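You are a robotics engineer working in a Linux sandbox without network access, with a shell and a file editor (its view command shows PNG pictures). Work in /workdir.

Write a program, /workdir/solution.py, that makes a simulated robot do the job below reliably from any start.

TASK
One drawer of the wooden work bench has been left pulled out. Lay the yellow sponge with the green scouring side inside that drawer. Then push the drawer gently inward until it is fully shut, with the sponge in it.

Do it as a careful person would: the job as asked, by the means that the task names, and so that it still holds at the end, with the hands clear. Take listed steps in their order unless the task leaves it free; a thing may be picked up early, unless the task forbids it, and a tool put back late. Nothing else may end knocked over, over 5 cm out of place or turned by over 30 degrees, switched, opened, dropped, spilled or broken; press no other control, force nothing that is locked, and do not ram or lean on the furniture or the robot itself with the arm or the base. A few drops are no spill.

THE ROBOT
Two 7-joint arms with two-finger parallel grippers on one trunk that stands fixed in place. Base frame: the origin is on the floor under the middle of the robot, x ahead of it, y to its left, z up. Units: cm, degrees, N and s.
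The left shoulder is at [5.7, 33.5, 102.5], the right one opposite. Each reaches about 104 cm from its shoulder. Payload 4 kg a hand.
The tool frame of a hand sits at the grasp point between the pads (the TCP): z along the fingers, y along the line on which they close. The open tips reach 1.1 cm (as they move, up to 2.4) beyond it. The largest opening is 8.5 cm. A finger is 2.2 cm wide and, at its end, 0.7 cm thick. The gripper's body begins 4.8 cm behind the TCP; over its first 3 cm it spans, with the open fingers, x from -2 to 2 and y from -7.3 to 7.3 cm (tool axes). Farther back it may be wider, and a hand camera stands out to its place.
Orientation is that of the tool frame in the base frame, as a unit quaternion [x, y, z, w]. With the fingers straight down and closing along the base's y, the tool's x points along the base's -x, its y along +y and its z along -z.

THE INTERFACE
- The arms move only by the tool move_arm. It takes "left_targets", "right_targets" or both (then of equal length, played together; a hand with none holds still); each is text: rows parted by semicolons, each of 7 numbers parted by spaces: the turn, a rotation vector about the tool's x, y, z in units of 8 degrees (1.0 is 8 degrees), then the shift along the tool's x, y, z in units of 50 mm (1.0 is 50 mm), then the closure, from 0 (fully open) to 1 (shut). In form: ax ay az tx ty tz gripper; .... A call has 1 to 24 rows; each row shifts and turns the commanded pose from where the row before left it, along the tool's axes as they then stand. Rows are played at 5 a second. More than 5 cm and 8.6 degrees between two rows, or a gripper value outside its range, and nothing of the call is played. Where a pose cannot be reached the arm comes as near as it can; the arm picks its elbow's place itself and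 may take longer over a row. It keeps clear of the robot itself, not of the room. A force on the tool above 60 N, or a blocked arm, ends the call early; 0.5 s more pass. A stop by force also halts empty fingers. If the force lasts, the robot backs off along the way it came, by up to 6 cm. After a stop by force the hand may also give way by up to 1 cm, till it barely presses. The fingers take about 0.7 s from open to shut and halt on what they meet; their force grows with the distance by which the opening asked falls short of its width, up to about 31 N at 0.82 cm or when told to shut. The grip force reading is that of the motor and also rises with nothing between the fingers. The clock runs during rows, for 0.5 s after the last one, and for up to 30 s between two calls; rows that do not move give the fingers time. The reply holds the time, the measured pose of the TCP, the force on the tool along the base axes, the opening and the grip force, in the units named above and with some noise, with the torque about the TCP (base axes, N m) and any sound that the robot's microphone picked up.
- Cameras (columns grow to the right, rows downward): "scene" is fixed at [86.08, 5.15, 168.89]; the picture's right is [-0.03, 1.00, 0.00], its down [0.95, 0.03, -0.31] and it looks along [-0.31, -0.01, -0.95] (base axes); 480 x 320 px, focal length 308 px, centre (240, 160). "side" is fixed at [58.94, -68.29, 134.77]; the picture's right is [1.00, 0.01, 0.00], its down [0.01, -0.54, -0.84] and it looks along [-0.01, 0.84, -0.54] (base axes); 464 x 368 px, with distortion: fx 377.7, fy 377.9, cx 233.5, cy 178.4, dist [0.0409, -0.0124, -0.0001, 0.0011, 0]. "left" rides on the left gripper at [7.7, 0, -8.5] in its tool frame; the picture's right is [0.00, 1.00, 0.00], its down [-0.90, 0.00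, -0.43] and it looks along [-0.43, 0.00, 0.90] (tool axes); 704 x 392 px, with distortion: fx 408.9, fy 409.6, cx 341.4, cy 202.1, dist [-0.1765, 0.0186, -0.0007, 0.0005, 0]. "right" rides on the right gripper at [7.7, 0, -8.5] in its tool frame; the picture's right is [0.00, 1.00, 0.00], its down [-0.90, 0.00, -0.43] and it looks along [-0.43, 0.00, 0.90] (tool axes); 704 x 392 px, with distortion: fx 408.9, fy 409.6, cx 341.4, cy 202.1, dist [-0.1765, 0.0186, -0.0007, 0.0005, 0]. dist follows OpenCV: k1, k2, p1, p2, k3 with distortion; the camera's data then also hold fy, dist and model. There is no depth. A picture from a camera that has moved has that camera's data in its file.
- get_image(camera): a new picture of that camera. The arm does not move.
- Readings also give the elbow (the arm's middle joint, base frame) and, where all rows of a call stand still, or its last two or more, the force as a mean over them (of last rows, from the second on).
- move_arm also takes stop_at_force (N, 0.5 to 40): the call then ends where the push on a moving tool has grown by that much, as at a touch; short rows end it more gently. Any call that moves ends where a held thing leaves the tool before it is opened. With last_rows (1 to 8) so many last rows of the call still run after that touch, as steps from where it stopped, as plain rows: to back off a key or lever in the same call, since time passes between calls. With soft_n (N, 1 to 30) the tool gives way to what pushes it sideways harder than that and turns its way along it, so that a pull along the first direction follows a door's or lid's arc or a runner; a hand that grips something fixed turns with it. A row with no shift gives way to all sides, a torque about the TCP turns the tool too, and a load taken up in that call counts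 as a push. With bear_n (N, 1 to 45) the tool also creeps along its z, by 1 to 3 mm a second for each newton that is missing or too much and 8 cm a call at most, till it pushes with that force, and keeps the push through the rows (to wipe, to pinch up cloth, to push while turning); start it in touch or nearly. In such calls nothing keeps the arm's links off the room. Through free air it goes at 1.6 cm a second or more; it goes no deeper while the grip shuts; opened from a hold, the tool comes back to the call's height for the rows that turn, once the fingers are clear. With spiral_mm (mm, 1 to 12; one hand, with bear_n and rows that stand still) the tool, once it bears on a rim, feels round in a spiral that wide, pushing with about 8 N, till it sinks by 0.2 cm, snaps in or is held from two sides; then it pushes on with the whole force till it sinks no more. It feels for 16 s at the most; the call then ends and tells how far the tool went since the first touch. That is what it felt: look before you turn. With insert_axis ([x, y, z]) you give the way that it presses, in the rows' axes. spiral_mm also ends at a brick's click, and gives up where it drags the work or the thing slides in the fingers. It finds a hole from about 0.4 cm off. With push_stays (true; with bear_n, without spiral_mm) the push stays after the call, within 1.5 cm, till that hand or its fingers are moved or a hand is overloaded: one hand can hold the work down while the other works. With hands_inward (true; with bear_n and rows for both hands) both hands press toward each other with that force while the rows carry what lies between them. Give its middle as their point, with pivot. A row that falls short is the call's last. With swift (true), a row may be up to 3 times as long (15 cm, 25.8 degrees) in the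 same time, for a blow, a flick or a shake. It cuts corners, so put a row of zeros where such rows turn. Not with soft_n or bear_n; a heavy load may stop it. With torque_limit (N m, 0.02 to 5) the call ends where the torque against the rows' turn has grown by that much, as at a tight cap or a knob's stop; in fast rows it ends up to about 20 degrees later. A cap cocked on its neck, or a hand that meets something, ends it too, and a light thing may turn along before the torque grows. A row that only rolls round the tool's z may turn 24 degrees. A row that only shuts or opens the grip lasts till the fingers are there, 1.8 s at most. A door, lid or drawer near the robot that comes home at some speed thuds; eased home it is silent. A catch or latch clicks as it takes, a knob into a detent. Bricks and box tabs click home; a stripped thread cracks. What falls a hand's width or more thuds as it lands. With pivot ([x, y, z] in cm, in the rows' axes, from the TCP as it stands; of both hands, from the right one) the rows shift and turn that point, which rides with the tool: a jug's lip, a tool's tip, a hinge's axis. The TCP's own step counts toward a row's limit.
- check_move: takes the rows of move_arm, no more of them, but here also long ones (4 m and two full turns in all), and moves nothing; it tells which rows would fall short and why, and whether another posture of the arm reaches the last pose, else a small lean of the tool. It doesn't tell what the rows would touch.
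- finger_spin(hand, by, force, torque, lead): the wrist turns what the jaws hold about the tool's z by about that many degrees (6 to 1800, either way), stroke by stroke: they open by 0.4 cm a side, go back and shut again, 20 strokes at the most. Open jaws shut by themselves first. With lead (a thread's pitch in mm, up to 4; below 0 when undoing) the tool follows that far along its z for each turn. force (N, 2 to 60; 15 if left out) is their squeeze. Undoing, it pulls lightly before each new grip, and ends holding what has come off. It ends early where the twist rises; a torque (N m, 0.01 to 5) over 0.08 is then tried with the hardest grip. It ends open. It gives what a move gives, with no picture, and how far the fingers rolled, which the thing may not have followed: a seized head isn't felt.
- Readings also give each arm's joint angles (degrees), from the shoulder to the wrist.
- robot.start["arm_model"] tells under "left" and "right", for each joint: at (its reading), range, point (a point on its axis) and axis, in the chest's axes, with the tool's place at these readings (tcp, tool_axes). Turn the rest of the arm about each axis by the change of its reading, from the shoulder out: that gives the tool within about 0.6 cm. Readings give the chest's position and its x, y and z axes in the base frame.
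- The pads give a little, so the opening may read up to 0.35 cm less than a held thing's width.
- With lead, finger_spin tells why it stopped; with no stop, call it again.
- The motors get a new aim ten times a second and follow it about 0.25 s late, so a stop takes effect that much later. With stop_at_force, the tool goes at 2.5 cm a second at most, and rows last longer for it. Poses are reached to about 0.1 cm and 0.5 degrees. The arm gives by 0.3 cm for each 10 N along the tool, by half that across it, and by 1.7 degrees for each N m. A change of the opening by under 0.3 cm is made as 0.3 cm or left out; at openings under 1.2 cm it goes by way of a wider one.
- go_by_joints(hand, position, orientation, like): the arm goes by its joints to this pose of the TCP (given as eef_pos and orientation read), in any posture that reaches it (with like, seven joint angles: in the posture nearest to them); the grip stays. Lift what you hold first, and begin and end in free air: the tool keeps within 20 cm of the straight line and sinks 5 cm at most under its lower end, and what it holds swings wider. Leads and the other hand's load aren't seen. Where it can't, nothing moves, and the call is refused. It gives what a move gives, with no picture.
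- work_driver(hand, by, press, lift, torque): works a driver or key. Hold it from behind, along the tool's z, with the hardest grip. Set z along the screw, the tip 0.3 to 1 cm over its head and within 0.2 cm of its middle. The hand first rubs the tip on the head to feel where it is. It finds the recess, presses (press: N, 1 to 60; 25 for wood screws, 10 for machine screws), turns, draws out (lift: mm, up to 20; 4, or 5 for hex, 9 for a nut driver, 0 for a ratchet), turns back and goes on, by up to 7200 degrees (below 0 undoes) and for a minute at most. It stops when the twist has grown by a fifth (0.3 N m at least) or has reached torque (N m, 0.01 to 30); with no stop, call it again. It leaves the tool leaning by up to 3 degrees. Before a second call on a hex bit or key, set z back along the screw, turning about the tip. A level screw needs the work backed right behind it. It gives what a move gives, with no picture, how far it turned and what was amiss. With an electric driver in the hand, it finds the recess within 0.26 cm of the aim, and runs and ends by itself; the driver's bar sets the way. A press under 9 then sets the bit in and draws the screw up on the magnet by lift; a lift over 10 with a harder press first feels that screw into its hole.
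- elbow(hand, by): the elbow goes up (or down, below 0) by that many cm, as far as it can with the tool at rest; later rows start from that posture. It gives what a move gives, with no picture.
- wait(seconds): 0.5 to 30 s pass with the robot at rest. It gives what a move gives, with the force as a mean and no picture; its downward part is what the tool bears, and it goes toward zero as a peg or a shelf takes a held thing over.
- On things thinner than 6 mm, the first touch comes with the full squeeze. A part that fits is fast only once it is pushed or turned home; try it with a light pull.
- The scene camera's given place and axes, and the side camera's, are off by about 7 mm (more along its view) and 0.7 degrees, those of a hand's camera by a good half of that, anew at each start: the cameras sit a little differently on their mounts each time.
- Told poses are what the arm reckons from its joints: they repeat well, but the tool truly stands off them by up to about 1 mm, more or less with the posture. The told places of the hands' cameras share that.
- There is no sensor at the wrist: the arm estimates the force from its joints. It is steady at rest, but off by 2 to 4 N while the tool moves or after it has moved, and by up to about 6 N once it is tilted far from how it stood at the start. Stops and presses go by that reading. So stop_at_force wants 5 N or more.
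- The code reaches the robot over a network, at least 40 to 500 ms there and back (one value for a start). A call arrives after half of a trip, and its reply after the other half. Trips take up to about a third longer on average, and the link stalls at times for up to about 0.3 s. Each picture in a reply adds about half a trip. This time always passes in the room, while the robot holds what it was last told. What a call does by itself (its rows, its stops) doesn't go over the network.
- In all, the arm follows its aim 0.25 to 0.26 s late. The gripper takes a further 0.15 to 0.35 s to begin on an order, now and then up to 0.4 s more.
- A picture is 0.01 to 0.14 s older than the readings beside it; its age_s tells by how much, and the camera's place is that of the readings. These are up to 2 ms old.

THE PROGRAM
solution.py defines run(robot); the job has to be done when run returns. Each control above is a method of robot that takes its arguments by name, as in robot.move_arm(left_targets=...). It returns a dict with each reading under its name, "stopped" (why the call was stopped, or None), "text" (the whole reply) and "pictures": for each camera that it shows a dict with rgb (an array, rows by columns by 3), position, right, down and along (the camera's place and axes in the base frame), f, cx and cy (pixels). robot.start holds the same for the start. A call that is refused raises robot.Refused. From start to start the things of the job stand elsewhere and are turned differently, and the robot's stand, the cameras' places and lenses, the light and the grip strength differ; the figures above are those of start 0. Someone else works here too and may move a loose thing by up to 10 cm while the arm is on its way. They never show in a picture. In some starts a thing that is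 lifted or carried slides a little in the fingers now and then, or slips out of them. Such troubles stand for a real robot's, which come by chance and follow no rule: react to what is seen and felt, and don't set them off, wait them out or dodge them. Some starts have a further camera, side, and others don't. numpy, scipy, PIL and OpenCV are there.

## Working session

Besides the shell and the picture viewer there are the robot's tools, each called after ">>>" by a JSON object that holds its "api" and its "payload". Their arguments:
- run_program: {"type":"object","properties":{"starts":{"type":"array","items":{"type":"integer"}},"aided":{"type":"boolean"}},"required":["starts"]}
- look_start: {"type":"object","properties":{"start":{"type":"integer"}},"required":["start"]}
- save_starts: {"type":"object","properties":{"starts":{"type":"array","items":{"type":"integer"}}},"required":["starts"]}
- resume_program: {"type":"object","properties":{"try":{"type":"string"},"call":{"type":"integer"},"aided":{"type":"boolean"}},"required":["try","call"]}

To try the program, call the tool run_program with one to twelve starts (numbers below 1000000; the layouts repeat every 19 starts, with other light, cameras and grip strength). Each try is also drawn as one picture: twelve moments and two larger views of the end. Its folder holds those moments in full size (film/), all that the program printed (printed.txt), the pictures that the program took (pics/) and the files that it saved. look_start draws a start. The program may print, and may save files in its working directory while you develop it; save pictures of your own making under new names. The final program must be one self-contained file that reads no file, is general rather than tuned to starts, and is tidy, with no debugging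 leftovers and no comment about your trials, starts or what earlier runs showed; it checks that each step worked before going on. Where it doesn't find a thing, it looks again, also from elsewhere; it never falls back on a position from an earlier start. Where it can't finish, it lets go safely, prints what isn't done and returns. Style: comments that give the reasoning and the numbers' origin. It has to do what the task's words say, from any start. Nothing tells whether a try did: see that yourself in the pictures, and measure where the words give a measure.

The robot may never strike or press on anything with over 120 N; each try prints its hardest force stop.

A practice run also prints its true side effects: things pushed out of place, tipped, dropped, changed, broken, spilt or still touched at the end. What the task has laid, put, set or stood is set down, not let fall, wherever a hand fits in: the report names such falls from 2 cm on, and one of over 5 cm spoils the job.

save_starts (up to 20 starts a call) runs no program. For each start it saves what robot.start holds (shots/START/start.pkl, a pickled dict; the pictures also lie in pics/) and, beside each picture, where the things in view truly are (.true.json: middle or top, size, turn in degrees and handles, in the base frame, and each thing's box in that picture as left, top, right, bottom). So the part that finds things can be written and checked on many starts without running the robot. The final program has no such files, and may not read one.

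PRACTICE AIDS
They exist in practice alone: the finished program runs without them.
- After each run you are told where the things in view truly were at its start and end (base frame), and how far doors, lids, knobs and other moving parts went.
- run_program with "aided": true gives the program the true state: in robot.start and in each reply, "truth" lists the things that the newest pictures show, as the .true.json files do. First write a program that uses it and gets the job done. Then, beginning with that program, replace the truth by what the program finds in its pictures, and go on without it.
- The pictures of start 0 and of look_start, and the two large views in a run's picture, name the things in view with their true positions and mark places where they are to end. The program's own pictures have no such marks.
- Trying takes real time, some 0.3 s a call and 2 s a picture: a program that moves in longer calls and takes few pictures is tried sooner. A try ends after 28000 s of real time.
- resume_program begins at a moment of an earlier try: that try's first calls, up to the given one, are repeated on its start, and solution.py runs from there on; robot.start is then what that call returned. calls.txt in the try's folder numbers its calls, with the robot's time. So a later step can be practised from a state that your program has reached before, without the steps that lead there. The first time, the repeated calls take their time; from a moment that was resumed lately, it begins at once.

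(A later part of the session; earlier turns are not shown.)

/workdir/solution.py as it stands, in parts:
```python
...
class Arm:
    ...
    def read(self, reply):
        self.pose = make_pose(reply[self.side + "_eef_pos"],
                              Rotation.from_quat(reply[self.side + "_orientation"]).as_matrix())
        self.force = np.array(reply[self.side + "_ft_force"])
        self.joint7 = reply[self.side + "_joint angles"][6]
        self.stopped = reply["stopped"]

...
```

>>> {"api": "run_program", "payload": {"starts": [2,3,6,9,10,11,16,17,18], "aided": true}}

```text
start 2: the program ran to its end; ended at 135 s after 59 calls; force stops 0; side effects: none; picture: runs/013_start2/film.png
truly, at the start (base frame, cm): sponge middle [75.7, 6.6, 79.6]; inside of the left bench drawer top [58.0, 11.0, 65.7], turned 0.0 degrees; left bench drawer middle [59.4, 11.0, 67.2], slid to 25.0 (shut 0.0, open 32.0)
truly, at the end (base frame, cm): sponge middle [77.6, 11.3, 67.3]; left bench drawer middle [84.4, 11.0, 67.2], slid to 0.0 (shut 0.0, open 32.0)
truly, parts that move: left bench drawer slides from 0 (shut) to 320 (open) mm: 250 at the start, -0 to 250 on the way, 0 at the end
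The drawer stands 24.9 cm out.
The sponge lies in the drawer.
  HEARD at 118s heard: thud stops so far: 1
The drawer is shut.

start 3: the program ran to its end; ended at 107 s after 51 calls; force stops 0; side effects: none; picture: runs/013_start3/film.png
truly, at the start (base frame, cm): sponge middle [73.6, 9.8, 79.6]; inside of the left bench drawer top [58.0, 16.0, 65.7], turned 0.0 degrees; left bench drawer middle [59.4, 16.0, 67.2], slid to 25.0 (shut 0.0, open 32.0)
truly, at the end (base frame, cm): sponge middle [79.5, 16.2, 67.3]; left bench drawer middle [84.4, 16.0, 67.2], slid to 0.0 (shut 0.0, open 32.0)
truly, parts that move: left bench drawer slides from 0 (shut) to 320 (open) mm: 250 at the start, -0 to 250 on the way, 0 at the end
The drawer stands 25.3 cm out.
The sponge lies in the drawer.
The drawer is shut.

start 6: the program ran to its end; ended at 120 s after 55 calls; force stops 0; side effects: none; picture: runs/013_start6/film.png
truly, at the start (base frame, cm): sponge middle [73.0, 15.8, 79.6]; inside of the left bench drawer top [58.0, 21.0, 65.7], turned 0.0 degrees; left bench drawer middle [59.4, 21.0, 67.2], slid to 25.0 (shut 0.0, open 32.0)
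truly, at the end (base frame, cm): sponge middle [79.4, 21.2, 67.3]; left bench drawer middle [84.4, 21.0, 67.2], slid to 0.0 (shut 0.0, open 32.0)
truly, parts that move: left bench drawer slides from 0 (shut) to 320 (open) mm: 250 at the start, -0 to 250 on the way, 0 at the end
The drawer stands 24.8 cm out.
The sponge lies in the drawer.
The drawer is shut.

start 9: the program ran to its end; ended at 266 s after 196 calls; force stops 0; side effects: none; picture: runs/013_start9/film.png
truly, at the start (base frame, cm): sponge middle [84.2, 8.9, 79.6]; inside of the left bench drawer top [63.0, 21.0, 65.7], turned 0.0 degrees; left bench drawer middle [64.4, 21.0, 67.2], slid to 25.0 (shut 0.0, open 32.0)
truly, at the end (base frame, cm): sponge middle [85.9, 21.8, 67.3]; left bench drawer middle [89.4, 21.0, 67.2], slid to 0.0 (shut 0.0, open 32.0)
truly, parts that move: left bench drawer slides from 0 (shut) to 320 (open) mm: 250 at the start, -0 to 250 on the way, 0 at the end; kitchen scale tare button slides from 0 (shut) to 2 (open) mm: -0 at the start, -0 to -0 on the way, -0 at the end
The drawer stands 25.5 cm out.
Sliding the sponge by 8 cm.
The sponge lies in the drawer.
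Not done: shut the drawer (the drawer's stop was not felt where a shut drawer has it).

start 10: the program ran to its end; ended at 134 s after 63 calls; force stops 0; side effects: none; picture: runs/013_start10/film.png
truly, at the start (base frame, cm): sponge middle [69.4, -15.3, 79.6]; inside of the left bench drawer top [53.0, 11.0, 65.7], turned 0.0 degrees; left bench drawer middle [54.4, 11.0, 67.2], slid to 25.0 (shut 0.0, open 32.0); valve cap middle [93.7, -6.1, 97.0], turned -95.0 degrees
truly, at the end (base frame, cm): sponge middle [72.1, 11.3, 67.3]; left bench drawer middle [79.4, 11.0, 67.2], slid to -0.0 (shut 0.0, open 32.0)
truly, parts that move: left bench drawer slides from 0 (shut) to 320 (open) mm: 250 at the start, -0 to 250 on the way, -0 at the end; kitchen scale tare button slides from 0 (shut) to 2 (open) mm: -0 at the start, -0 to -0 on the way, -0 at the end; right bench drawer slides from 0 (shut) to 320 (open) mm: 0 at the start, 0 to 0 on the way, 0 at the end
The drawer stands 25.1 cm out.
The sponge lies in the drawer.
  HEARD at 117s heard: thud
The drawer is shut.

start 11: the program ran to its end; ended at 147 s after 64 calls; force stops 0; side effects: none; picture: runs/013_start11/film.png
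truly, at the start (base frame, cm): sponge middle [71.9, -7.0, 79.6]; inside of the left bench drawer top [58.0, 11.0, 65.7], turned 0.0 degrees; left bench drawer middle [59.4, 11.0, 67.2], slid to 25.0 (shut 0.0, open 32.0)
truly, at the end (base frame, cm): sponge middle [79.3, 11.8, 67.3]; left bench drawer middle [84.1, 11.0, 67.2], slid to 0.3 (shut 0.0, open 32.0)
truly, parts that move: left bench drawer slides from 0 (shut) to 320 (open) mm: 250 at the start, 3 to 250 on the way, 3 at the end
The drawer stands 25.2 cm out.
The sponge lies in the drawer.
Not done: shut the drawer (the drawer's stop was not felt where a shut drawer has it).

start 16: the program ran to its end; ended at 115 s after 55 calls; force stops 0; side effects: none; picture: runs/013_start16/film.png
truly, at the start (base frame, cm): sponge middle [69.8, 13.8, 79.6]; inside of the left bench drawer top [58.0, 11.0, 65.7], turned 0.0 degrees; left bench drawer middle [59.4, 11.0, 67.2], slid to 25.0 (shut 0.0, open 32.0)
truly, at the end (base frame, cm): sponge middle [79.2, 11.9, 67.3]; left bench drawer middle [84.4, 11.0, 67.2], slid to -0.0 (shut 0.0, open 32.0)
truly, parts that move: left bench drawer slides from 0 (shut) to 320 (open) mm: 250 at the start, -0 to 250 on the way, -0 at the end
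The drawer stands 24.7 cm out.
The sponge lies in the drawer.
  HEARD at 101s heard: thud
The drawer is shut.

start 17: the program ran to its end; ended at 143 s after 67 calls; force stops 0; side effects: none; picture: runs/013_start17/film.png
truly, at the start (base frame, cm): sponge middle [76.6, 17.4, 79.6]; inside of the left bench drawer top [53.0, 21.0, 65.7], turned 0.0 degrees; left bench drawer middle [54.4, 21.0, 67.2], slid to 25.0 (shut 0.0, open 32.0); gas can with the hills middle [92.7, 30.4, 87.5], turned -104.0 degrees
truly, at the end (base frame, cm): sponge middle [75.9, 20.9, 67.3]; left bench drawer middle [79.4, 21.0, 67.2], slid to -0.0 (shut 0.0, open 32.0)
truly, parts that move: left bench drawer slides from 0 (shut) to 320 (open) mm: 250 at the start, -0 to 250 on the way, -0 at the end
The drawer stands 25.0 cm out.
The sponge lies in the drawer.
The drawer is shut.

start 18: the program ran to its end; ended at 107 s after 55 calls; force stops 0; side effects: none; picture: runs/013_start18/film.png
truly, at the start (base frame, cm): sponge middle [77.7, 27.9, 79.6]; inside of the left bench drawer top [58.0, 16.0, 65.7], turned 0.0 degrees; left bench drawer middle [59.4, 16.0, 67.2], slid to 25.0 (shut 0.0, open 32.0)
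truly, at the end (base frame, cm): sponge middle [79.4, 17.0, 67.3]; left bench drawer middle [84.4, 16.0, 67.2], slid to 0.0 (shut 0.0, open 32.0)
truly, parts that move: left bench drawer slides from 0 (shut) to 320 (open) mm: 250 at the start, -0 to 250 on the way, 0 at the end
The drawer stands 24.8 cm out.
The sponge lies in the drawer.
The drawer is shut.
```

```bash
cd /workdir && for s in 11 9 2 16 10; do echo == $s; sed -n '/lies in the drawer/,$p' runs/013_start$s/log.txt | grep -v check: | sed 's/ w 0.0.*heard/ heard/; s/ w 0.0 [0-9.]* $//' | awk '/bear/{print prev, $(NF-3),$(NF-2),$NF; prev=""; next} {if(prev!="")print prev; prev=$0}' | cut -c1-150 | tail -24; done
```

```text
== 11
  [83s #40] r [59.28, 11.45, 68.94] q [42, 67, -14, 74, 66, 37, 80] F [-10.2, 3.9, -5.2] [-0.3, 0.2] -0.58
  [86s #41] r [59.52, 11.47, 68.95] q [43, 67, -13, 74, 67, 36, 80] F [-9.9, 0.9, -4.8] [-0.1, 0.2] -0.32
  [89s #42] r [59.63, 11.47, 68.97] q [42, 67, -14, 74, 66, 36, 81] F [0.7, -0.5, -2.1] w 0.0 34.0 stopped in row 10 (right hand): the arm was blocked
  [92s #43] r [59.7, 11.59, 68.88] q [42, 67, -14, 73, 66, 37, 81] F [-3.4, -1.8, -1.4] w 0.0 34.9  stops so far: 1 [0.3, 0.2] -0.18
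  [94s #44] r [59.71, 11.59, 68.89] q [42, 67, -14, 73, 66, 37, 82] F [-6.5, -2.6, -2.7] w 0.0 34.7  stops so far: 1 [0.3, 0.2] -0.17
  [97s #45] r [59.72, 11.59, 68.89] q [42, 67, -14, 73, 66, 36, 81] F [-10.2, -3.5, -4.3] w 0.0 34.6  stops so far: 1 [0.3, 0.2] -0.16
  [99s #46] r [59.88, 11.58, 68.84] q [42, 67, -13, 73, 66, 36, 81] F [-10.0, -2.6, -5.7] w 0.0 34.9  stops so far: 1 [0.3, 0.2] -0.02
  [102s #47] r [59.92, 11.58, 68.85] q [42, 67, -14, 73, 66, 36, 82] F [-10.3, -1.4, -6.4] w 0.0 34.4  stops so far: 1 [0.5, 0.2] 0.01
  [105s #48] r [60.07, 11.58, 68.87] q [42, 67, -14, 72, 66, 37, 82] F [-9.9, -0.4, -6.0] w 0.0 34.9  stops so far: 1 [0.5, 0.2] 0.18
  [107s #49] r [60.16, 11.58, 68.86] q [42, 67, -14, 73, 66, 36, 81] F [-8.7, 1.8, -6.8] w 0.0 34.5  stops so far: 1 [0.7, 0.2] 0.27
  [110s #50] r [60.26, 11.66, 68.93] q [42, 67, -14, 72, 66, 37, 82] F [-1.4, 0.6, 0.5] w 0.0 33.9 stopped in row 10 (right hand): the arm was blocked
  [113s #51] r [60.26, 11.59, 68.87] q [42, 67, -14, 72, 66, 36, 82] F [-4.0, 0.6, 1.4] w 0.0 34.9  stops so far: 2 [0.9, 0.2] 0.37
  [116s #52] r [60.27, 11.6, 68.88] q [42, 67, -14, 72, 66, 37, 82] F [-6.4, 0.3, -1.3] w 0.0 34.6  stops so far: 2 [0.9, 0.2] 0.38
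  [118s #53] r [60.28, 11.6, 68.88] q [42, 68, -14, 72, 65, 37, 83] F [-9.9, -0.4, -4.9] w 0.0 34.6  stops so far: 2 [0.9, 0.2] 0.39
  [121s #54] r [60.39, 11.57, 68.88] q [42, 68, -14, 72, 65, 37, 83] F [-11.6, 0.6, -4.9] w 0.0 35.2  stops so far: 2 [0.9, 0.2] 0.5
  [123s #55] r [60.55, 11.59, 68.87] q [42, 67, -13, 72, 66, 36, 82] F [-11.5, 2.2, -5.6] w 0.0 35.1  stops so far: 2 [1.0, 0.2] 0.67
  [126s #56] r [60.67, 11.58, 68.87] q [42, 68, -14, 72, 66, 36, 82] F [-11.4, 4.2, -5.2] w 0.0 34.7  stops so far: 2 [1.2, 0.2] 0.78
  [129s #57] r [60.84, 11.58, 68.87] q [41, 68, -14, 72, 65, 37, 83] F [-11.4, 4.7, -4.8] w 0.0 35.2  stops so far: 2 [1.3, 0.2] 0.95
  [132s #58] r [60.9, 11.5, 68.97] q [41, 68, -14, 71, 65, 37, 84] F [-2.8, 0.7, 0.0] w 0.0 34.3 stopped in row 10 (right hand): the arm was blocked (
  [134s #59] r [60.99, 11.55, 68.87] q [41, 68, -14, 71, 65, 37, 84] F [-4.8, -0.1, -0.8] w 0.0 34.5  stops so far: 3 [1.6, 0.2] 1.1
  [137s #60] r [53.33, 11.56, 69.17] q [49, 63, -9, 84, 70, 33, 68] F [2.6, -0.5, -1.8] w 0.0 34.2  stops so far: 3
  [139s #61] r [53.3, 11.58, 81.09] q [44, 51, -17, 84, 60, 43, 82] F [0.8, 0.2, -1.0] w 0.0 33.5  stops so far: 3
  [141s #62] r [53.33, 11.58, 81.1] q [44, 51, -17, 84, 60, 43, 82] F [1.3, 0.4, -1.0] w 8.52 0.1  stops so far: 3
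Not done: shut the drawer (the drawer's stop was not felt where a shut drawer has it).
== 9
  [198s #172] r [64.25, 21.13, 69.01] q [44, 76, -15, 50, 50, 38, 114] F [-10.8, 8.2, -6.7] [0.1, 0.2] -0.09
  [201s #173] r [64.68, 21.13, 69.01] q [44, 76, -15, 49, 50, 38, 115] F [-11.0, 7.4, -7.2] [0.4, 0.2] 0.35
  [204s #174] r [64.93, 21.12, 69.01] q [43, 76, -15, 48, 50, 39, 116] F [-10.5, 7.3, -5.1] [0.8, 0.2] 0.59
  [207s #175] r [65.33, 21.1, 69.06] q [43, 77, -16, 47, 49, 40, 118] F [-0.1, 0.8, 0.8] w 0.0 17.1 stopped in row 10 (right hand): the arm was blocke
  [210s #176] r [65.42, 21.22, 68.88] q [43, 77, -16, 46, 49, 40, 118] F [-3.6, -0.4, -0.1] w 0.0 17.8  stops so far: 1 [1.5, 0.2] 1.0
  [213s #177] r [65.43, 21.23, 68.86] q [43, 77, -16, 46, 49, 40, 118] F [-7.2, -2.4, -1.2] w 0.0 17.3  stops so far: 1 [1.5, 0.2] 1.0
  [216s #178] r [65.44, 21.24, 68.87] q [43, 77, -16, 46, 49, 40, 117] F [-8.9, -1.8, -3.2] w 0.0 17.4  stops so far: 1 [1.5, 0.2] 1.02
  [218s #179] r [65.56, 21.23, 68.88] q [43, 77, -16, 46, 49, 39, 118] F [-10.2, -0.7, -1.7] w 0.0 17.0  stops so far: 1 [1.5, 0.2] 1.14
  [221s #180] r [65.68, 21.21, 68.88] q [43, 77, -16, 46, 49, 40, 118] F [-9.5, -0.7, -3.0] w 0.0 17.3  stops so far: 1 [1.6, 0.2] 1.26
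  [224s #181] r [65.86, 21.24, 68.89] q [43, 78, -16, 45, 49, 40, 118] F [-9.4, 0.0, -3.1] w 0.0 17.3  stops so far: 1 [1.8, 0.2] 1.45
  [227s #182] r [66.05, 21.22, 68.84] q [43, 78, -16, 45, 49, 40, 119] F [-9.2, 0.4, -2.9] w 0.0 17.4  stops so far: 1 [2.0, 0.2] 1.61
  [230s #183] r [66.05, 21.22, 68.86] q [43, 78, -16, 45, 49, 40, 119] F [0.9, -0.1, 0.4] w 0.0 17.4 stopped in row 10 (right hand): the arm was block
  [233s #184] r [66.07, 21.24, 68.84] q [42, 78, -17, 44, 49, 40, 119] F [-1.8, -0.7, -3.9] w 0.0 17.0  stops so far: 2 [2.1, 0.2] 1.63
  [236s #185] r [66.06, 21.24, 68.83] q [43, 78, -16, 45, 49, 40, 119] F [-4.5, 0.1, -5.0] w 0.0 17.6  stops so far: 2 [2.1, 0.2] 1.62
  [239s #186] r [66.06, 21.24, 68.84] q [43, 78, -16, 45, 49, 40, 119] F [-5.2, 1.1, -4.9] w 0.0 16.8  stops so far: 2 [2.1, 0.2] 1.62
  [242s #187] r [66.06, 21.23, 68.84] q [43, 78, -16, 45, 49, 40, 119] F [-8.3, 1.0, -4.3] w 0.0 17.2  stops so far: 2 [2.1, 0.2] 1.62
  [244s #188] r [66.06, 21.24, 68.84] q [43, 78, -16, 44, 49, 41, 119] F [-9.0, 2.3, -4.6] w 0.0 17.2  stops so far: 2 [2.1, 0.2] 1.62
  [247s #189] r [66.07, 21.22, 68.84] q [42, 78, -16, 45, 49, 40, 119] F [-9.7, 3.7, -5.1] w 0.0 16.9  stops so far: 2 [2.1, 0.2] 1.63
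  [251s #190] r [66.05, 21.24, 68.85] q [43, 78, -16, 45, 49, 40, 119] F [-0.4, 0.4, -0.8] w 0.0 17.6 stopped in row 10 (right hand): the arm was bloc
  [254s #191] r [58.14, 21.23, 68.83] q [49, 70, -9, 63, 53, 33, 102] F [2.3, 1.5, 1.5] w 0.0 17.5  stops so far: 3
  [256s #192] r [58.04, 21.19, 80.76] q [47, 60, -15, 63, 48, 43, 111] F [0.4, 0.4, -0.3] w 0.0 17.6  stops so far: 3
  [258s #193] r [58.15, 21.21, 80.9] q [47, 60, -15, 63, 48, 43, 111] F [0.1, -0.3, -0.8] w 8.51 0.1  stops so far: 3
Not done: shut the drawer (the drawer's stop was not felt where a shut drawer has it).
  [264s #195] r [33.32, -35.42, 103.3] q [-19, -5, -11, 114, -2, 68, 137] F [1.5, 0.2, -2.0] w 8.51 0.0  stops so far: 3
== 2
  [75s #36] l [40.23, 10.99, 69.22] q [23, 55, -27, 130, 117, 39, 27] F [-15.1, -1.6, -0.7] [-17.9, 2.5] -18.99
  [79s #37] l [47.89, 11.0, 69.1] q [20, 56, -24, 122, 120, 38, 31] F [-15.1, -0.5, -1.2] [-11.0, 2.5] -11.29
  [83s #38] l [55.52, 10.98, 69.0] q [18, 58, -20, 113, 120, 34, 38] F [-14.9, -0.9, -5.4] [-3.3, 2.5] -3.65
  [85s #39] l [58.48, 11.0, 69.0] q [18, 58, -18, 108, 117, 31, 42] F [-13.6, -0.5, -8.6] [-0.5, 2.5] -0.68
  [88s #40] l [58.72, 10.98, 68.99] q [18, 58, -18, 108, 116, 30, 44] F [-14.3, -1.0, -12.7] [-0.2, 0.2] -0.45
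  [91s #41] l [58.98, 10.99, 69.0] q [18, 58, -18, 107, 115, 29, 45] F [-14.5, -0.4, -12.8] [0.0, 0.2] -0.19
  [93s #42] l [59.27, 10.99, 68.99] q [18, 58, -18, 107, 115, 30, 44] F [-16.1, -0.2, -12.1] [0.3, 0.2] 0.11
  [96s #43] l [59.52, 10.98, 69.0] q [18, 58, -17, 106, 114, 29, 46] F [-15.3, 0.8, -11.1] [0.6, 0.2] 0.36
  [99s #44] l [59.78, 11.0, 69.02] q [18, 58, -17, 106, 115, 28, 46] F [-0.3, -0.9, -0.7] w 0.0 35.1 stopped in row 9 (left hand): the arm was blocked
  [102s #45] l [59.8, 10.98, 69.01] q [18, 58, -17, 106, 114, 28, 46] F [-5.5, 0.1, -0.8] w 0.0 34.6  stops so far: 1 [1.1, 0.2] 0.64
  [105s #46] l [59.81, 10.98, 69.01] q [18, 58, -16, 106, 113, 28, 48] F [-9.8, 0.7, -1.8] w 0.0 35.0  stops so far: 1 [1.1, 0.2] 0.64
  [107s #47] l [59.82, 10.96, 68.99] q [19, 58, -16, 106, 113, 28, 47] F [-14.9, 2.1, -2.2] w 0.0 35.4  stops so far: 1 [1.1, 0.2] 0.65
  [110s #48] l [60.06, 10.96, 68.99] q [18, 58, -16, 106, 113, 28, 47] F [-16.2, 1.1, -7.6] w 0.0 35.0  stops so far: 1 [1.2, 0.2] 0.89
  [113s #49] l [60.38, 10.94, 68.97] q [18, 58, -16, 105, 113, 28, 48] F [-15.7, 1.3, -9.1] w 0.0 34.8  stops so far: 1 [1.4, 0.2] 1.2
  [115s #50] l [60.77, 10.95, 68.99] q [18, 58, -16, 105, 113, 27, 48] F [-15.0, 0.4, -12.5] w 0.0 35.3  stops so far: 1 [1.7, 0.2] 1.61
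  HEARD at 118s heard: thud stops so far: 1
  [118s #51] l [60.98, 10.95, 68.97] q [18, 58, -16, 104, 112, 27, 49] F [-14.2, 0.0, -14.7] heard: thud stops so far: 1 [2.1, 0.2] 1.8
  [121s #52] l [61.03, 10.93, 69.01] q [18, 58, -16, 104, 111, 26, 50] F [-16.9, 0.4, -12.9] w 0.0 35.3  stops so far: 1 [2.3, 0.2] 1.87
  [123s #53] l [61.03, 10.93, 69.0] q [19, 58, -16, 104, 111, 27, 50] F [-21.7, 1.2, -9.7] w 0.0 34.8  stops so far: 1 [2.4, 0.2] 1.87
  [126s #54] l [55.29, 10.86, 70.71] q [19, 56, -21, 116, 122, 38, 34] F [1.2, -0.3, -0.4] w 0.0 35.6  stops so far: 1
  [128s #55] l [55.27, 10.83, 82.81] q [21, 38, -19, 116, 93, 29, 61] F [0.4, -0.6, -0.6] w 0.0 36.5  stops so far: 1
  [131s #56] l [55.23, 10.86, 82.76] q [21, 38, -19, 116, 93, 29, 61] F [1.7, -0.2, -1.2] w 8.47 0.1  stops so far: 1
  [134s #58] l [48.68, 11.07, 102.95] q [-6, 36, -60, 77, 31, 84, 128] F [0.2, -0.4, 0.8] w 8.47 0.0  stops so far: 1
  [134s #59] handle 1.9000000000000088
== 16
The sponge lies in the drawer.
  [60s #34] l [33.28, 11.9, 81.53] q [63, 25, 17, 138, 44, 9, 89] F [2.1, -1.7, 2.2] w 8.47 0.2 
  [62s #35] l [33.33, 11.89, 81.56] q [63, 25, 17, 137, 44, 9, 89] F [1.5, -0.8, 1.7]
  [68s #36] l [33.27, 11.93, 70.05] q [76, 54, 36, 140, 37, -23, 88] F [1.2, -1.2, 1.4]
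  [69s #37] l [33.26, 12.0, 69.64] q [76, 55, 37, 140, 37, -24, 88] F [3.5, -1.3, 1.7]
  [73s #38] l [40.85, 11.89, 69.4] q [69, 56, 37, 132, 41, -21, 90] F [-7.2, 1.2, 0.3] [-17.8, 2.5] -18.19
  [77s #39] l [48.66, 11.86, 69.21] q [64, 60, 40, 124, 41, -22, 91] F [-7.8, -0.2, 0.7] [-10.2, 2.5] -10.36
  [81s #40] l [56.54, 11.87, 69.13] q [57, 62, 39, 114, 45, -20, 91] F [-8.6, 0.3, 0.3] [-2.4, 2.5] -2.45
  [82s #41] l [58.46, 11.89, 69.13] q [54, 61, 36, 111, 48, -17, 90] F [-7.1, 0.1, 2.1] [-0.5, 2.5] -0.54
  [85s #42] l [58.82, 11.86, 69.12] q [53, 61, 36, 110, 48, -16, 89] F [-7.0, -2.6, -0.2] [-0.0, 0.2] -0.18
  [88s #43] l [59.17, 11.84, 69.13] q [52, 61, 35, 109, 49, -15, 89] F [-7.9, -2.1, -1.7] [0.3, 0.2] 0.17
  [90s #44] l [59.49, 11.85, 69.11] q [53, 61, 36, 109, 48, -16, 89] F [-8.4, 0.2, -3.2] [0.7, 0.2] 0.49
  [93s #45] l [59.92, 11.86, 69.12] q [52, 61, 35, 108, 49, -15, 89] F [-7.8, -2.5, -4.3] [1.0, 0.2] 0.93
  [96s #46] l [60.27, 11.85, 69.21] q [51, 61, 34, 108, 50, -14, 89] F [-8.0, -0.6, -4.3] [1.4, 0.2] 1.32
  [98s #47] l [60.74, 11.85, 69.22] q [50, 60, 32, 106, 52, -12, 88] F [-7.0, -1.1, -3.0] [1.8, 0.2] 1.8
  HEARD at 101s heard: thud
  [101s #48] l [60.9, 11.87, 69.27] q [49, 60, 32, 106, 52, -12, 89] F [-12.9, -1.7, -3.1] heard: thud [2.3, 0.2] 1.98
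  [104s #49] l [60.91, 11.86, 69.27] q [49, 60, 32, 106, 52, -13, 88] F [-23.0, 0.2, 2.0] [2.5, 0.2] 1.99
  [107s #50] l [54.58, 11.75, 69.91] q [62, 62, 42, 119, 40, -23, 92] F [1.5, -1.4, 1.2]
  [109s #51] l [54.55, 11.76, 81.92] q [52, 38, 28, 118, 56, 0, 90] F [1.4, -0.6, 0.2]
  [111s #52] l [54.58, 11.77, 81.93] q [52, 38, 28, 118, 56, 0, 90] F [1.7, -0.6, 0.6] w 8.47 0.1 
  [114s #54] l [48.4, 11.92, 103.02] q [9, 26, -27, 79, 12, 78, 144] F [1.8, -1.8, 0.7] w 8.47 0.0 
  [114s #55] handle 1.9000000000000088
== 10
The sponge lies in the drawer.
  [76s #42] r [27.77, 11.61, 81.58] q [57, 42, -27, 101, 51, 48, 64] F [1.0, -0.7, -2.9] w 8.52 0.0 
  [78s #43] r [27.74, 11.63, 81.64] q [57, 42, -27, 101, 51, 48, 64] F [0.9, -0.3, -3.3]
  [84s #44] r [27.64, 11.56, 70.03] q [63, 54, -18, 103, 63, 36, 51] F [0.7, -1.0, -1.9]
  [85s #45] r [27.66, 11.63, 69.52] q [63, 55, -18, 103, 63, 36, 50] F [1.7, -0.2, -0.4]
  [89s #46] r [34.37, 11.65, 69.29] q [58, 57, -16, 99, 66, 35, 56] F [-17.2, -1.7, -1.9] [-18.2, 2.5] -19.51
  [93s #47] r [42.1, 11.63, 69.15] q [56, 59, -11, 95, 70, 34, 57] F [-17.3, 0.5, -4.4] [-11.5, 2.5] -11.74
  [97s #48] r [49.72, 11.63, 69.04] q [52, 62, -9, 88, 72, 34, 62] F [-15.8, 3.8, -8.1] [-3.7, 2.5] -4.1
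  [100s #49] r [53.12, 11.56, 69.06] q [49, 63, -10, 84, 70, 34, 68] F [-15.4, 5.9, -8.1] [-0.5, 2.5] -0.69
  [102s #50] r [53.47, 11.45, 69.11] q [48, 63, -10, 83, 70, 34, 68] F [-16.6, 7.0, -10.2] [-0.2, 0.2] -0.31
  [105s #51] r [53.94, 11.34, 69.17] q [48, 63, -11, 83, 69, 35, 69] F [-15.1, 5.5, -9.3] [0.2, 0.2] 0.19
  [108s #52] r [54.33, 11.34, 69.17] q [47, 64, -11, 82, 69, 35, 70] F [-16.9, 2.6, -8.8] [0.7, 0.2] 0.58
  [111s #53] r [54.86, 11.31, 69.18] q [47, 64, -11, 82, 70, 34, 70] F [-16.8, 3.1, -7.9] [1.1, 0.2] 1.12
  [114s #54] r [55.41, 11.33, 69.18] q [46, 64, -11, 81, 69, 35, 72] F [-15.0, 2.7, -9.0] [1.6, 0.2] 1.67
  HEARD at 117s heard: thud
  [117s #55] r [55.9, 11.34, 69.17] q [46, 64, -11, 80, 68, 36, 73] F [-17.6, 1.7, -6.4] heard: thud [2.2, 0.2] 2.16
  [120s #56] r [55.95, 11.34, 69.18] q [46, 64, -12, 80, 68, 35, 73] F [-23.4, -1.3, -2.8] [2.7, 0.2] 2.21
  [123s #57] r [56.02, 11.4, 69.04] q [46, 65, -11, 79, 68, 35, 73] F [-28.0, -3.4, 0.1] [2.7, 0.2] 2.2
  [126s #58] r [50.46, 11.4, 70.51] q [54, 60, -7, 89, 74, 34, 58] F [0.4, 0.0, -2.6]
  [128s #59] r [50.51, 11.35, 82.54] q [49, 48, -15, 89, 62, 44, 75] F [-0.6, -0.5, -1.3]
  [130s #60] r [50.49, 11.41, 82.46] q [49, 48, -15, 89, 62, 44, 74] F [-0.6, -0.5, -1.5] w 8.52 0.1 
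  [134s #62] r [37.37, 11.54, 103.09] q [39, 34, -37, 69, 28, 80, 105] F [-0.5, -1.1, -0.4] w 8.52 0.1 
  [134s #63] handle 1.7000000000000086
```

```bash
cd /workdir && cat > dev/x_thud.py <<'EOF'
import numpy as np
from scipy.spatial.transform import Rotation
STEP=0.06; N=12
def run(robot):
    r=robot.start
    SIDE='left' if r['left_grip_width']<1 else 'right'
    R=Rotation.from_quat(r[SIDE+'_orientation'])
    def go(dx,n,**kw):
        t=R.inv().apply([dx,0,0])/5
        r=robot.move_arm(**{SIDE+'_targets':'; '.join(f'0 0 0 {t[0]:.5f} {t[1]:.5f} {t[2]:.5f} 1' for _ in range(n))},**kw)
        print(r[SIDE+'_eef_pos'],r[SIDE+'_ft_force'],(r['stopped'] or '')[:50],*[l for l in r['text'].split('\n') if 'heard' in l])
        return r
    drag=-r[SIDE+'_ft_force'][0]
    for k in range(9):
        r=go(STEP,N)
        if -r[SIDE+'_ft_force'][0]>drag+7: break
EOF
cp dev/x_thud.py solution.py; grep -h "bear \[-0.5" runs/013_start{2,16,10,11,9,3}/log.txt runs/010_start15/printed.txt
```

```text
  [85s #39] bear [-0.5, 2.5] -> -0.68
  [82s #41] bear [-0.5, 2.5] -> -0.54
  [100s #49] bear [-0.5, 2.5] -> -0.69
  [80s #39] bear [-0.5, 2.5] -> -0.79
  [193s #170] bear [-0.5, 2.5] -> -0.72
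  [81s #39] bear [-0.5, 2.5] -> -0.58
  [128s #50] bear [-0.5, 2.5, 40.0] -> -0.79
```

>>> {"api": "resume_program", "payload": {"try": "runs/013_start2", "call": 39}}

```text
start 2: the program ran to its end; ended at 102 s after 5 calls; force stops 0; side effects: drawer left is still touched; picture: runs/014_start2/film.png
truly, at the start (base frame, cm): sponge middle [75.7, 6.6, 79.6]; inside of the left bench drawer top [58.0, 11.0, 65.7], turned 0.0 degrees; left bench drawer middle [59.4, 11.0, 67.2], slid to 25.0 (shut 0.0, open 32.0)
truly, at the end (base frame, cm): sponge middle [77.6, 11.3, 67.3]; left bench drawer middle [84.4, 11.0, 67.2], slid to -0.0 (shut 0.0, open 32.0); gas can with the hills middle [97.7, 16.4, 87.5], turned -104.0 degrees; gas can with the chequered stripes middle [98.7, 2.7, 87.5], turned -95.0 degrees
truly, parts that move: left bench drawer slides from 0 (shut) to 320 (open) mm: 250 at the start, -0 to 250 on the way, -0 at the end
[59.15, 10.97, 68.99] [-15.9, 0.0, -8.9] 
[59.77, 10.98, 68.98] [-15.0, -0.5, -9.0] 
[60.54, 10.98, 68.98] [-15.4, -0.7, -9.4] 
[61.05, 10.99, 69.0] [-17.4, 0.1, -7.1]  heard: thud
[61.05, 10.99, 69.01] [-31.3, 3.7, -0.2]
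```

>>> {"api": "resume_program", "payload": {"try": "runs/013_start16", "call": 41}}

```text
start 16: the program ran to its end; ended at 98 s after 5 calls; force stops 0; side effects: drawer left is still touched; picture: runs/015_start16/film.png
truly, at the start (base frame, cm): sponge middle [69.8, 13.8, 79.6]; inside of the left bench drawer top [58.0, 11.0, 65.7], turned 0.0 degrees; left bench drawer middle [59.4, 11.0, 67.2], slid to 25.0 (shut 0.0, open 32.0)
truly, at the end (base frame, cm): sponge middle [79.2, 11.9, 67.3]; left bench drawer middle [84.4, 11.0, 67.2], slid to -0.0 (shut 0.0, open 32.0); gas can with the hills middle [97.7, 19.7, 87.5], turned -104.0 degrees; gas can with the chequered stripes middle [98.7, 6.1, 87.5], turned -95.0 degrees; gas can with the fir tree middle [97.7, -7.0, 87.5], turned -92.0 degrees
truly, parts that move: left bench drawer slides from 0 (shut) to 320 (open) mm: 250 at the start, -0 to 250 on the way, -0 at the end
[59.06, 11.87, 69.14] [-9.0, -0.3, 0.8] 
[59.78, 11.87, 69.11] [-7.9, -1.3, 1.5] 
[60.5, 11.86, 69.13] [-6.6, 0.2, 0.9] 
[60.99, 11.85, 69.12] [-10.4, -0.4, 0.6] 
[61.08, 11.8, 68.97] [-19.9, 1.1, 0.2]
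```

>>> {"api": "resume_program", "payload": {"try": "runs/013_start10", "call": 49}}

```text
start 10: the program ran to its end; ended at 116 s after 5 calls; force stops 0; side effects: drawer left is still touched; picture: runs/016_start10/film.png
truly, at the start (base frame, cm): sponge middle [69.4, -15.3, 79.6]; inside of the left bench drawer top [53.0, 11.0, 65.7], turned 0.0 degrees; left bench drawer middle [54.4, 11.0, 67.2], slid to 25.0 (shut 0.0, open 32.0); valve cap middle [93.7, -6.1, 97.0], turned -95.0 degrees
truly, at the end (base frame, cm): sponge middle [72.1, 11.3, 67.3]; left bench drawer middle [79.4, 11.0, 67.2], slid to -0.0 (shut 0.0, open 32.0); gas can with the hills middle [92.7, 7.6, 87.5], turned -104.0 degrees
truly, parts that move: left bench drawer slides from 0 (shut) to 320 (open) mm: 250 at the start, -0 to 250 on the way, -0 at the end; kitchen scale tare button slides from 0 (shut) to 2 (open) mm: -0 at the start, -0 to -0 on the way, -0 at the end; right bench drawer slides from 0 (shut) to 320 (open) mm: 0 at the start, 0 to 0 on the way, 0 at the end
[53.77, 11.54, 69.08] [-15.4, 5.6, -8.5] 
[54.52, 11.5, 69.04] [-14.7, 6.0, -7.4] 
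[55.22, 11.52, 69.07] [-15.6, 6.1, -8.5] 
[55.95, 11.51, 69.07] [-16.5, 6.0, -7.7]  heard: thud
[56.03, 11.52, 69.09] [-24.8, 2.3, -5.7]
```

>>> {"api": "resume_program", "payload": {"try": "runs/010_start15", "call": 50}}

```text
start 15: the program ran to its end; ended at 142 s after 4 calls; force stops 0; side effects: drawer left is still touched; picture: runs/017_start15/film.png
truly, at the start (base frame, cm): sponge middle [88.4, -28.2, 79.6]; inside of the left bench drawer top [63.0, 16.0, 65.7], turned 0.0 degrees; left bench drawer middle [64.4, 16.0, 67.2], slid to 25.0 (shut 0.0, open 32.0)
truly, at the end (base frame, cm): sponge middle [86.4, 16.1, 67.3]; left bench drawer middle [89.4, 16.0, 67.2], slid to -0.0 (shut 0.0, open 32.0); gas can with the hills middle [102.7, 12.8, 87.5], turned -104.0 degrees; gas can with the chequered stripes middle [103.7, -0.9, 87.5], turned -95.0 degrees
truly, parts that move: left bench drawer slides from 0 (shut) to 320 (open) mm: 250 at the start, -0 to 250 on the way, -0 at the end; kitchen scale tare button slides from 0 (shut) to 2 (open) mm: -0 at the start, -0 to -0 on the way, -0 at the end; right bench drawer slides from 0 (shut) to 320 (open) mm: 0 at the start, 0 to 0 on the way, 0 at the end
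[64.83, 16.01, 69.02] [-8.8, 5.6, -0.6] 
[65.56, 16.02, 69.0] [-10.8, 7.3, -0.9] 
[66.13, 16.01, 69.01] [-13.7, 4.5, -0.1]  heard: thud
[66.22, 16.02, 68.79] [-23.4, 0.3, 0.7]
```

```bash
cd /workdir && python3 - <<'EOF'
s=open('dev/x_thud.py').read()
s=s[:s.index('    drag=-r')]+'''    go(0.3,13)
'''
open('solution.py','w').write(s)
EOF
```

```text
(no output)
```

>>> {"api": "resume_program", "payload": {"try": "runs/013_start2", "call": 39}}

```text
start 2: the program ran to its end; ended at 89 s after 1 calls; force stops 0; side effects: drawer left is still touched; picture: runs/018_start2/film.png
truly, at the start (base frame, cm): sponge middle [75.7, 6.6, 79.6]; inside of the left bench drawer top [58.0, 11.0, 65.7], turned 0.0 degrees; left bench drawer middle [59.4, 11.0, 67.2], slid to 25.0 (shut 0.0, open 32.0)
truly, at the end (base frame, cm): left bench drawer middle [84.4, 11.0, 67.2], slid to -0.0 (shut 0.0, open 32.0); gas can with the hills middle [97.7, 16.4, 87.5], turned -104.0 degrees; gas can with the chequered stripes middle [98.7, 2.7, 87.5], turned -95.0 degrees
truly, parts that move: left bench drawer slides from 0 (shut) to 320 (open) mm: 250 at the start, -0 to 250 on the way, -0 at the end
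[61.13, 10.92, 68.84] [-34.3, 2.4, 0.7]  heard: thud
```

>>> {"api": "resume_program", "payload": {"try": "runs/013_start16", "call": 41}}

```text
start 16: the program ran to its end; ended at 86 s after 1 calls; force stops 0; side effects: drawer left is still touched; picture: runs/019_start16/film.png
truly, at the start (base frame, cm): sponge middle [69.8, 13.8, 79.6]; inside of the left bench drawer top [58.0, 11.0, 65.7], turned 0.0 degrees; left bench drawer middle [59.4, 11.0, 67.2], slid to 25.0 (shut 0.0, open 32.0)
truly, at the end (base frame, cm): left bench drawer middle [84.4, 11.0, 67.2], slid to -0.0 (shut 0.0, open 32.0); gas can with the hills middle [97.7, 19.7, 87.5], turned -104.0 degrees; gas can with the chequered stripes middle [98.7, 6.1, 87.5], turned -95.0 degrees; gas can with the fir tree middle [97.7, -7.0, 87.5], turned -92.0 degrees
truly, parts that move: left bench drawer slides from 0 (shut) to 320 (open) mm: 250 at the start, -0 to 250 on the way, -0 at the end
[61.16, 11.81, 68.87] [-25.8, 0.4, 2.9]  heard: thud
```

>>> {"api": "resume_program", "payload": {"try": "runs/013_start10", "call": 49}}

```text
start 10: the program ran to its end; ended at 103 s after 1 calls; force stops 0; side effects: drawer left is still touched; picture: runs/020_start10/film.png
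truly, at the start (base frame, cm): sponge middle [69.4, -15.3, 79.6]; inside of the left bench drawer top [53.0, 11.0, 65.7], turned 0.0 degrees; left bench drawer middle [54.4, 11.0, 67.2], slid to 25.0 (shut 0.0, open 32.0); valve cap middle [93.7, -6.1, 97.0], turned -95.0 degrees
truly, at the end (base frame, cm): sponge middle [72.1, 11.3, 67.3]; left bench drawer middle [79.4, 11.0, 67.2], slid to -0.0 (shut 0.0, open 32.0); gas can with the hills middle [92.7, 7.6, 87.5], turned -104.0 degrees
truly, parts that move: left bench drawer slides from 0 (shut) to 320 (open) mm: 250 at the start, -0 to 250 on the way, -0 at the end
[56.02, 11.51, 69.1] [-32.3, 0.6, -0.9]  heard: thud
```

>>> {"api": "resume_program", "payload": {"try": "runs/010_start15", "call": 50}}

```text
start 15: the program ran to its end; ended at 132 s after 1 calls; force stops 0; side effects: none; picture: runs/021_start15/film.png
truly, at the start (base frame, cm): sponge middle [88.4, -28.2, 79.6]; inside of the left bench drawer top [63.0, 16.0, 65.7], turned 0.0 degrees; left bench drawer middle [64.4, 16.0, 67.2], slid to 25.0 (shut 0.0, open 32.0)
truly, at the end (base frame, cm): sponge middle [86.4, 16.1, 67.3]; left bench drawer middle [89.4, 16.0, 67.2], slid to -0.0 (shut 0.0, open 32.0); gas can with the hills middle [102.7, 12.8, 87.5], turned -104.0 degrees; gas can with the chequered stripes middle [103.7, -0.9, 87.5], turned -95.0 degrees
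truly, parts that move: left bench drawer slides from 0 (shut) to 320 (open) mm: 250 at the start, -0 to 250 on the way, -0 at the end
[66.82, 15.91, 67.72] [-1.0, 0.9, 1.3] stopped in row 13 (right hand): the arm was blocke heard: thud
```

>>> {"api": "resume_program", "payload": {"try": "runs/010_start14", "call": 61}}

```text
start 14: the program ran to its end; ended at 120 s after 1 calls; force stops 0; side effects: drawer left is still touched; picture: runs/022_start14/film.png
truly, at the start (base frame, cm): sponge middle [82.3, -7.3, 79.6]; inside of the left bench drawer top [53.0, 11.0, 65.7], turned 0.0 degrees; left bench drawer middle [54.4, 11.0, 67.2], slid to 25.0 (shut 0.0, open 32.0)
truly, at the end (base frame, cm): left bench drawer middle [79.4, 11.0, 67.2], slid to -0.0 (shut 0.0, open 32.0); gas can with the hills middle [92.7, 19.2, 87.5], turned -104.0 degrees; gas can with the chequered stripes middle [93.7, 5.5, 87.5], turned -95.0 degrees; gas can with the fir tree middle [92.7, -7.6, 87.5], turned -92.0 degrees
truly, parts that move: left bench drawer slides from 0 (shut) to 320 (open) mm: 250 at the start, -0 to 250 on the way, -0 at the end
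[56.25, 10.16, 68.77] [-30.3, 0.1, 0.3]  heard: thud
```

```bash
cd /workdir && python3 - <<'EOF'
s=open('dev/x_thud.py').read()
s=s.replace("        print(r[SIDE+'_eef_pos'],r[SIDE+'_ft_force'],(r['stopped'] or '')[:50],*[l for l in r['text'].split('\\n') if 'heard' in l])\n","        print(f\"{r[SIDE+'_eef_pos'][0]:.2f}/{-r[SIDE+'_ft_force'][0]:.0f}\"+('S' if r['stopped'] else '')+('THUD' if 'heard' in r['text'] else ''),end=' ')\n")
s=s[:s.index('    drag=-r')]+'''    go(0.2,8); print()
    for k in range(50): go(0.03,1)
    print(); go(-0.3,12); go(0.2,2); print()
    for k in range(25): go(0.03,1)
'''
open('solution.py','w').write(s); open('dev/x_fine.py','w').write(s)
EOF
```

```text
(no output)
```

>>> {"api": "resume_program", "payload": {"try": "runs/013_start2", "call": 39}}

```text
start 2: the program ran to its end; ended at 174 s after 78 calls; force stops 0; side effects: drawer left is still touched; picture: runs/023_start2/film.png
truly, at the start (base frame, cm): sponge middle [75.7, 6.6, 79.6]; inside of the left bench drawer top [58.0, 11.0, 65.7], turned 0.0 degrees; left bench drawer middle [59.4, 11.0, 67.2], slid to 25.0 (shut 0.0, open 32.0)
truly, at the end (base frame, cm): left bench drawer middle [84.4, 11.0, 67.2], slid to -0.0 (shut 0.0, open 32.0); gas can with the hills middle [97.7, 16.4, 87.5], turned -104.0 degrees; gas can with the chequered stripes middle [98.7, 2.7, 87.5], turned -95.0 degrees
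truly, parts that move: left bench drawer slides from 0 (shut) to 320 (open) mm: 250 at the start, 0 to 250 on the way, -0 at the end
59.95/16 
60.00/15 60.06/15 60.06/14 60.14/16 60.15/15 60.24/16 60.25/16 60.25/16 60.35/16 60.36/16 60.36/16 60.46/15 60.47/15 60.47/15 60.48/15 60.59/16 60.60/16 60.61/16 60.74/16 60.74/16 60.75/16 60.75/16 60.85/16 60.86/16 60.86/16 60.87/16 61.04/16THUD 61.04/17 61.04/17 61.04/17 61.04/19 61.04/20 61.04/20 61.04/20 61.04/21 61.04/22 61.04/22 61.04/22 61.04/24 61.04/24 61.04/24 61.04/26 61.04/26 61.04/27 61.04/27 61.04/28 61.04/28 61.04/29 61.04/29 61.04/31 
59.79/-0 60.08/-0 
60.10/-0 60.21/-0 60.18/-0 60.21/0 60.22/2 60.23/2 60.23/2 60.23/2 60.26/5 60.26/4 60.27/5 60.27/5 60.27/5 60.27/6 60.29/7 60.30/7 60.30/7 60.32/7 60.32/7 60.32/7 60.33/9 60.34/9 60.34/9 60.34/9 60.35/11
```

>>> {"api": "resume_program", "payload": {"try": "runs/010_start15", "call": 50}}

```text
start 15: the program ran to its end; ended at 220 s after 78 calls; force stops 0; side effects: drawer left is still touched; picture: runs/024_start15/film.png
truly, at the start (base frame, cm): sponge middle [88.4, -28.2, 79.6]; inside of the left bench drawer top [63.0, 16.0, 65.7], turned 0.0 degrees; left bench drawer middle [64.4, 16.0, 67.2], slid to 25.0 (shut 0.0, open 32.0)
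truly, at the end (base frame, cm): sponge middle [86.4, 16.1, 67.3]; left bench drawer middle [89.4, 16.0, 67.2], slid to -0.0 (shut 0.0, open 32.0); gas can with the hills middle [102.7, 12.8, 87.5], turned -104.0 degrees; gas can with the chequered stripes middle [103.7, -0.9, 87.5], turned -95.0 degrees
truly, parts that move: left bench drawer slides from 0 (shut) to 320 (open) mm: 250 at the start, -0 to 250 on the way, -0 at the end
65.75/9 
65.75/9 65.79/9 65.79/9 65.88/9 65.88/9 65.92/9 65.92/9 66.06/9THUD 66.07/8 66.06/8 66.09/9 66.11/10 66.11/10 66.11/10 66.11/10 66.11/12 66.11/12 66.11/12 66.11/12 66.11/14 66.11/14 66.11/14 66.11/16 66.11/16 66.11/16 66.11/18 66.11/18 66.11/17 66.11/17 66.11/19 66.11/19 66.11/19 66.11/20 66.12/20 66.12/20 66.13/21 66.15/21 66.16/21 66.17/21 66.18/21 66.19/22 66.21/21 66.22/21 66.22/22 66.22/21 66.24/21 66.28/22 66.30/22 66.31/22 66.35/22 
64.97/-0 65.27/2 
65.27/3 65.27/4 65.27/4 65.27/4 65.27/4 65.27/6 65.27/6 65.27/6 65.27/7 65.27/7 65.27/7 65.28/8 65.28/8 65.28/8 65.27/10 65.27/10 65.27/10 65.27/10 65.28/11 65.28/11 65.28/11 65.28/13 65.28/13 65.28/12 65.28/14
```

```bash
cd /workdir && cat > dev/x_dither.py <<'EOF'
import numpy as np
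from scipy.spatial.transform import Rotation
STEP=0.06; N=12; ROCK=1.4
def run(robot):
    r=robot.start
    SIDE='left' if r['left_grip_width']<1 else 'right'
    R=Rotation.from_quat(r[SIDE+'_orientation'])
    def go(dx,n,**kw):
        t=R.inv().apply([dx,0,0])/5
        r=robot.move_arm(**{SIDE+'_targets':'; '.join(f'0 0 {ROCK/8*(-1)**k:.5f} {t[0]:.5f} {t[1]:.5f} {t[2]:.5f} 1' for k in range(n))},**kw)
        print(r[SIDE+'_eef_pos'],r[SIDE+'_ft_force'],(r['stopped'] or '')[:50],*[l for l in r['text'].split('\n') if 'heard' in l])
        return r
    drag=-r[SIDE+'_ft_force'][0]
    for k in range(9):
        r=go(STEP,N)
        if -r[SIDE+'_ft_force'][0]>drag+7: break
EOF
cp dev/x_dither.py solution.py
```

```text
(no output)
```

>>> {"api": "resume_program", "payload": {"try": "runs/013_start2", "call": 39}}

```text
start 2: the program ran to its end; ended at 102 s after 5 calls; force stops 0; side effects: drawer left is still touched; picture: runs/025_start2/film.png
truly, at the start (base frame, cm): sponge middle [75.7, 6.6, 79.6]; inside of the left bench drawer top [58.0, 11.0, 65.7], turned 0.0 degrees; left bench drawer middle [59.4, 11.0, 67.2], slid to 25.0 (shut 0.0, open 32.0)
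truly, at the end (base frame, cm): left bench drawer middle [84.4, 11.0, 67.2], slid to -0.0 (shut 0.0, open 32.0); gas can with the hills middle [97.7, 16.4, 87.5], turned -104.0 degrees; gas can with the chequered stripes middle [98.7, 2.7, 87.5], turned -95.0 degrees
truly, parts that move: left bench drawer slides from 0 (shut) to 320 (open) mm: 250 at the start, -0 to 250 on the way, -0 at the end
[59.2, 10.96, 69.0] [-15.6, 0.1, -8.5] 
[59.89, 10.97, 68.99] [-14.9, 1.1, -7.0] 
[60.56, 10.97, 69.0] [-14.9, 0.0, -9.5] 
[61.02, 10.97, 68.99] [-19.1, 1.2, -7.6] 
[61.03, 10.96, 69.0] [-31.2, 2.6, -1.6]
```

>>> {"api": "resume_program", "payload": {"try": "runs/013_start16", "call": 41}}

```text
start 16: the program ran to its end; ended at 98 s after 5 calls; force stops 0; side effects: drawer left is still touched; picture: runs/026_start16/film.png
truly, at the start (base frame, cm): sponge middle [69.8, 13.8, 79.6]; inside of the left bench drawer top [58.0, 11.0, 65.7], turned 0.0 degrees; left bench drawer middle [59.4, 11.0, 67.2], slid to 25.0 (shut 0.0, open 32.0)
truly, at the end (base frame, cm): left bench drawer middle [84.4, 11.0, 67.2], slid to -0.0 (shut 0.0, open 32.0); gas can with the hills middle [97.7, 19.7, 87.5], turned -104.0 degrees; gas can with the chequered stripes middle [98.7, 6.1, 87.5], turned -95.0 degrees; gas can with the fir tree middle [97.7, -7.0, 87.5], turned -92.0 degrees
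truly, parts that move: left bench drawer slides from 0 (shut) to 320 (open) mm: 250 at the start, -0 to 250 on the way, -0 at the end
[59.07, 11.85, 69.14] [-6.4, -0.1, 1.7] 
[59.84, 11.85, 69.14] [-5.9, -0.8, 1.9] 
[60.5, 11.85, 69.13] [-7.2, -1.3, -0.1] 
[60.97, 11.85, 69.14] [-12.2, -1.1, 0.3]  heard: thud
[61.09, 11.82, 68.94] [-21.0, 1.1, 1.2]
```

>>> {"api": "resume_program", "payload": {"try": "runs/013_start10", "call": 49}}

```text
start 10: the program ran to its end; ended at 116 s after 5 calls; force stops 0; side effects: drawer left is still touched; picture: runs/027_start10/film.png
truly, at the start (base frame, cm): sponge middle [69.4, -15.3, 79.6]; inside of the left bench drawer top [53.0, 11.0, 65.7], turned 0.0 degrees; left bench drawer middle [54.4, 11.0, 67.2], slid to 25.0 (shut 0.0, open 32.0); valve cap middle [93.7, -6.1, 97.0], turned -95.0 degrees
truly, at the end (base frame, cm): sponge middle [72.1, 11.3, 67.3]; left bench drawer middle [79.4, 11.0, 67.2], slid to -0.0 (shut 0.0, open 32.0); gas can with the hills middle [92.7, 7.6, 87.5], turned -104.0 degrees
truly, parts that move: left bench drawer slides from 0 (shut) to 320 (open) mm: 250 at the start, -0 to 250 on the way, -0 at the end
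[53.86, 11.46, 69.12] [-16.8, 5.4, -7.3] 
[54.53, 11.42, 69.14] [-15.7, 5.2, -7.0] 
[55.28, 11.39, 69.13] [-17.8, 7.3, -7.8] 
[55.99, 11.37, 69.15] [-14.9, 4.1, -7.6]  heard: thud
[56.0, 11.37, 69.14] [-29.0, 1.9, -2.7]
```

>>> {"api": "resume_program", "payload": {"try": "runs/010_start15", "call": 50}}

```text
start 15: the program ran to its end; ended at 142 s after 4 calls; force stops 0; side effects: drawer left is still touched; picture: runs/028_start15/film.png
truly, at the start (base frame, cm): sponge middle [88.4, -28.2, 79.6]; inside of the left bench drawer top [63.0, 16.0, 65.7], turned 0.0 degrees; left bench drawer middle [64.4, 16.0, 67.2], slid to 25.0 (shut 0.0, open 32.0)
truly, at the end (base frame, cm): sponge middle [86.4, 16.1, 67.3]; left bench drawer middle [89.4, 16.0, 67.2], slid to -0.0 (shut 0.0, open 32.0); gas can with the hills middle [102.7, 12.8, 87.5], turned -104.0 degrees; gas can with the chequered stripes middle [103.7, -0.9, 87.5], turned -95.0 degrees
truly, parts that move: left bench drawer slides from 0 (shut) to 320 (open) mm: 250 at the start, -0 to 250 on the way, -0 at the end
[64.95, 15.91, 69.03] [-9.0, 5.7, -1.0] 
[65.65, 15.89, 69.02] [-10.0, 6.9, 0.0] 
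[66.11, 15.89, 69.03] [-13.7, 3.5, 0.4] 
[66.28, 15.91, 68.71] [-20.5, -0.6, 1.5]
```

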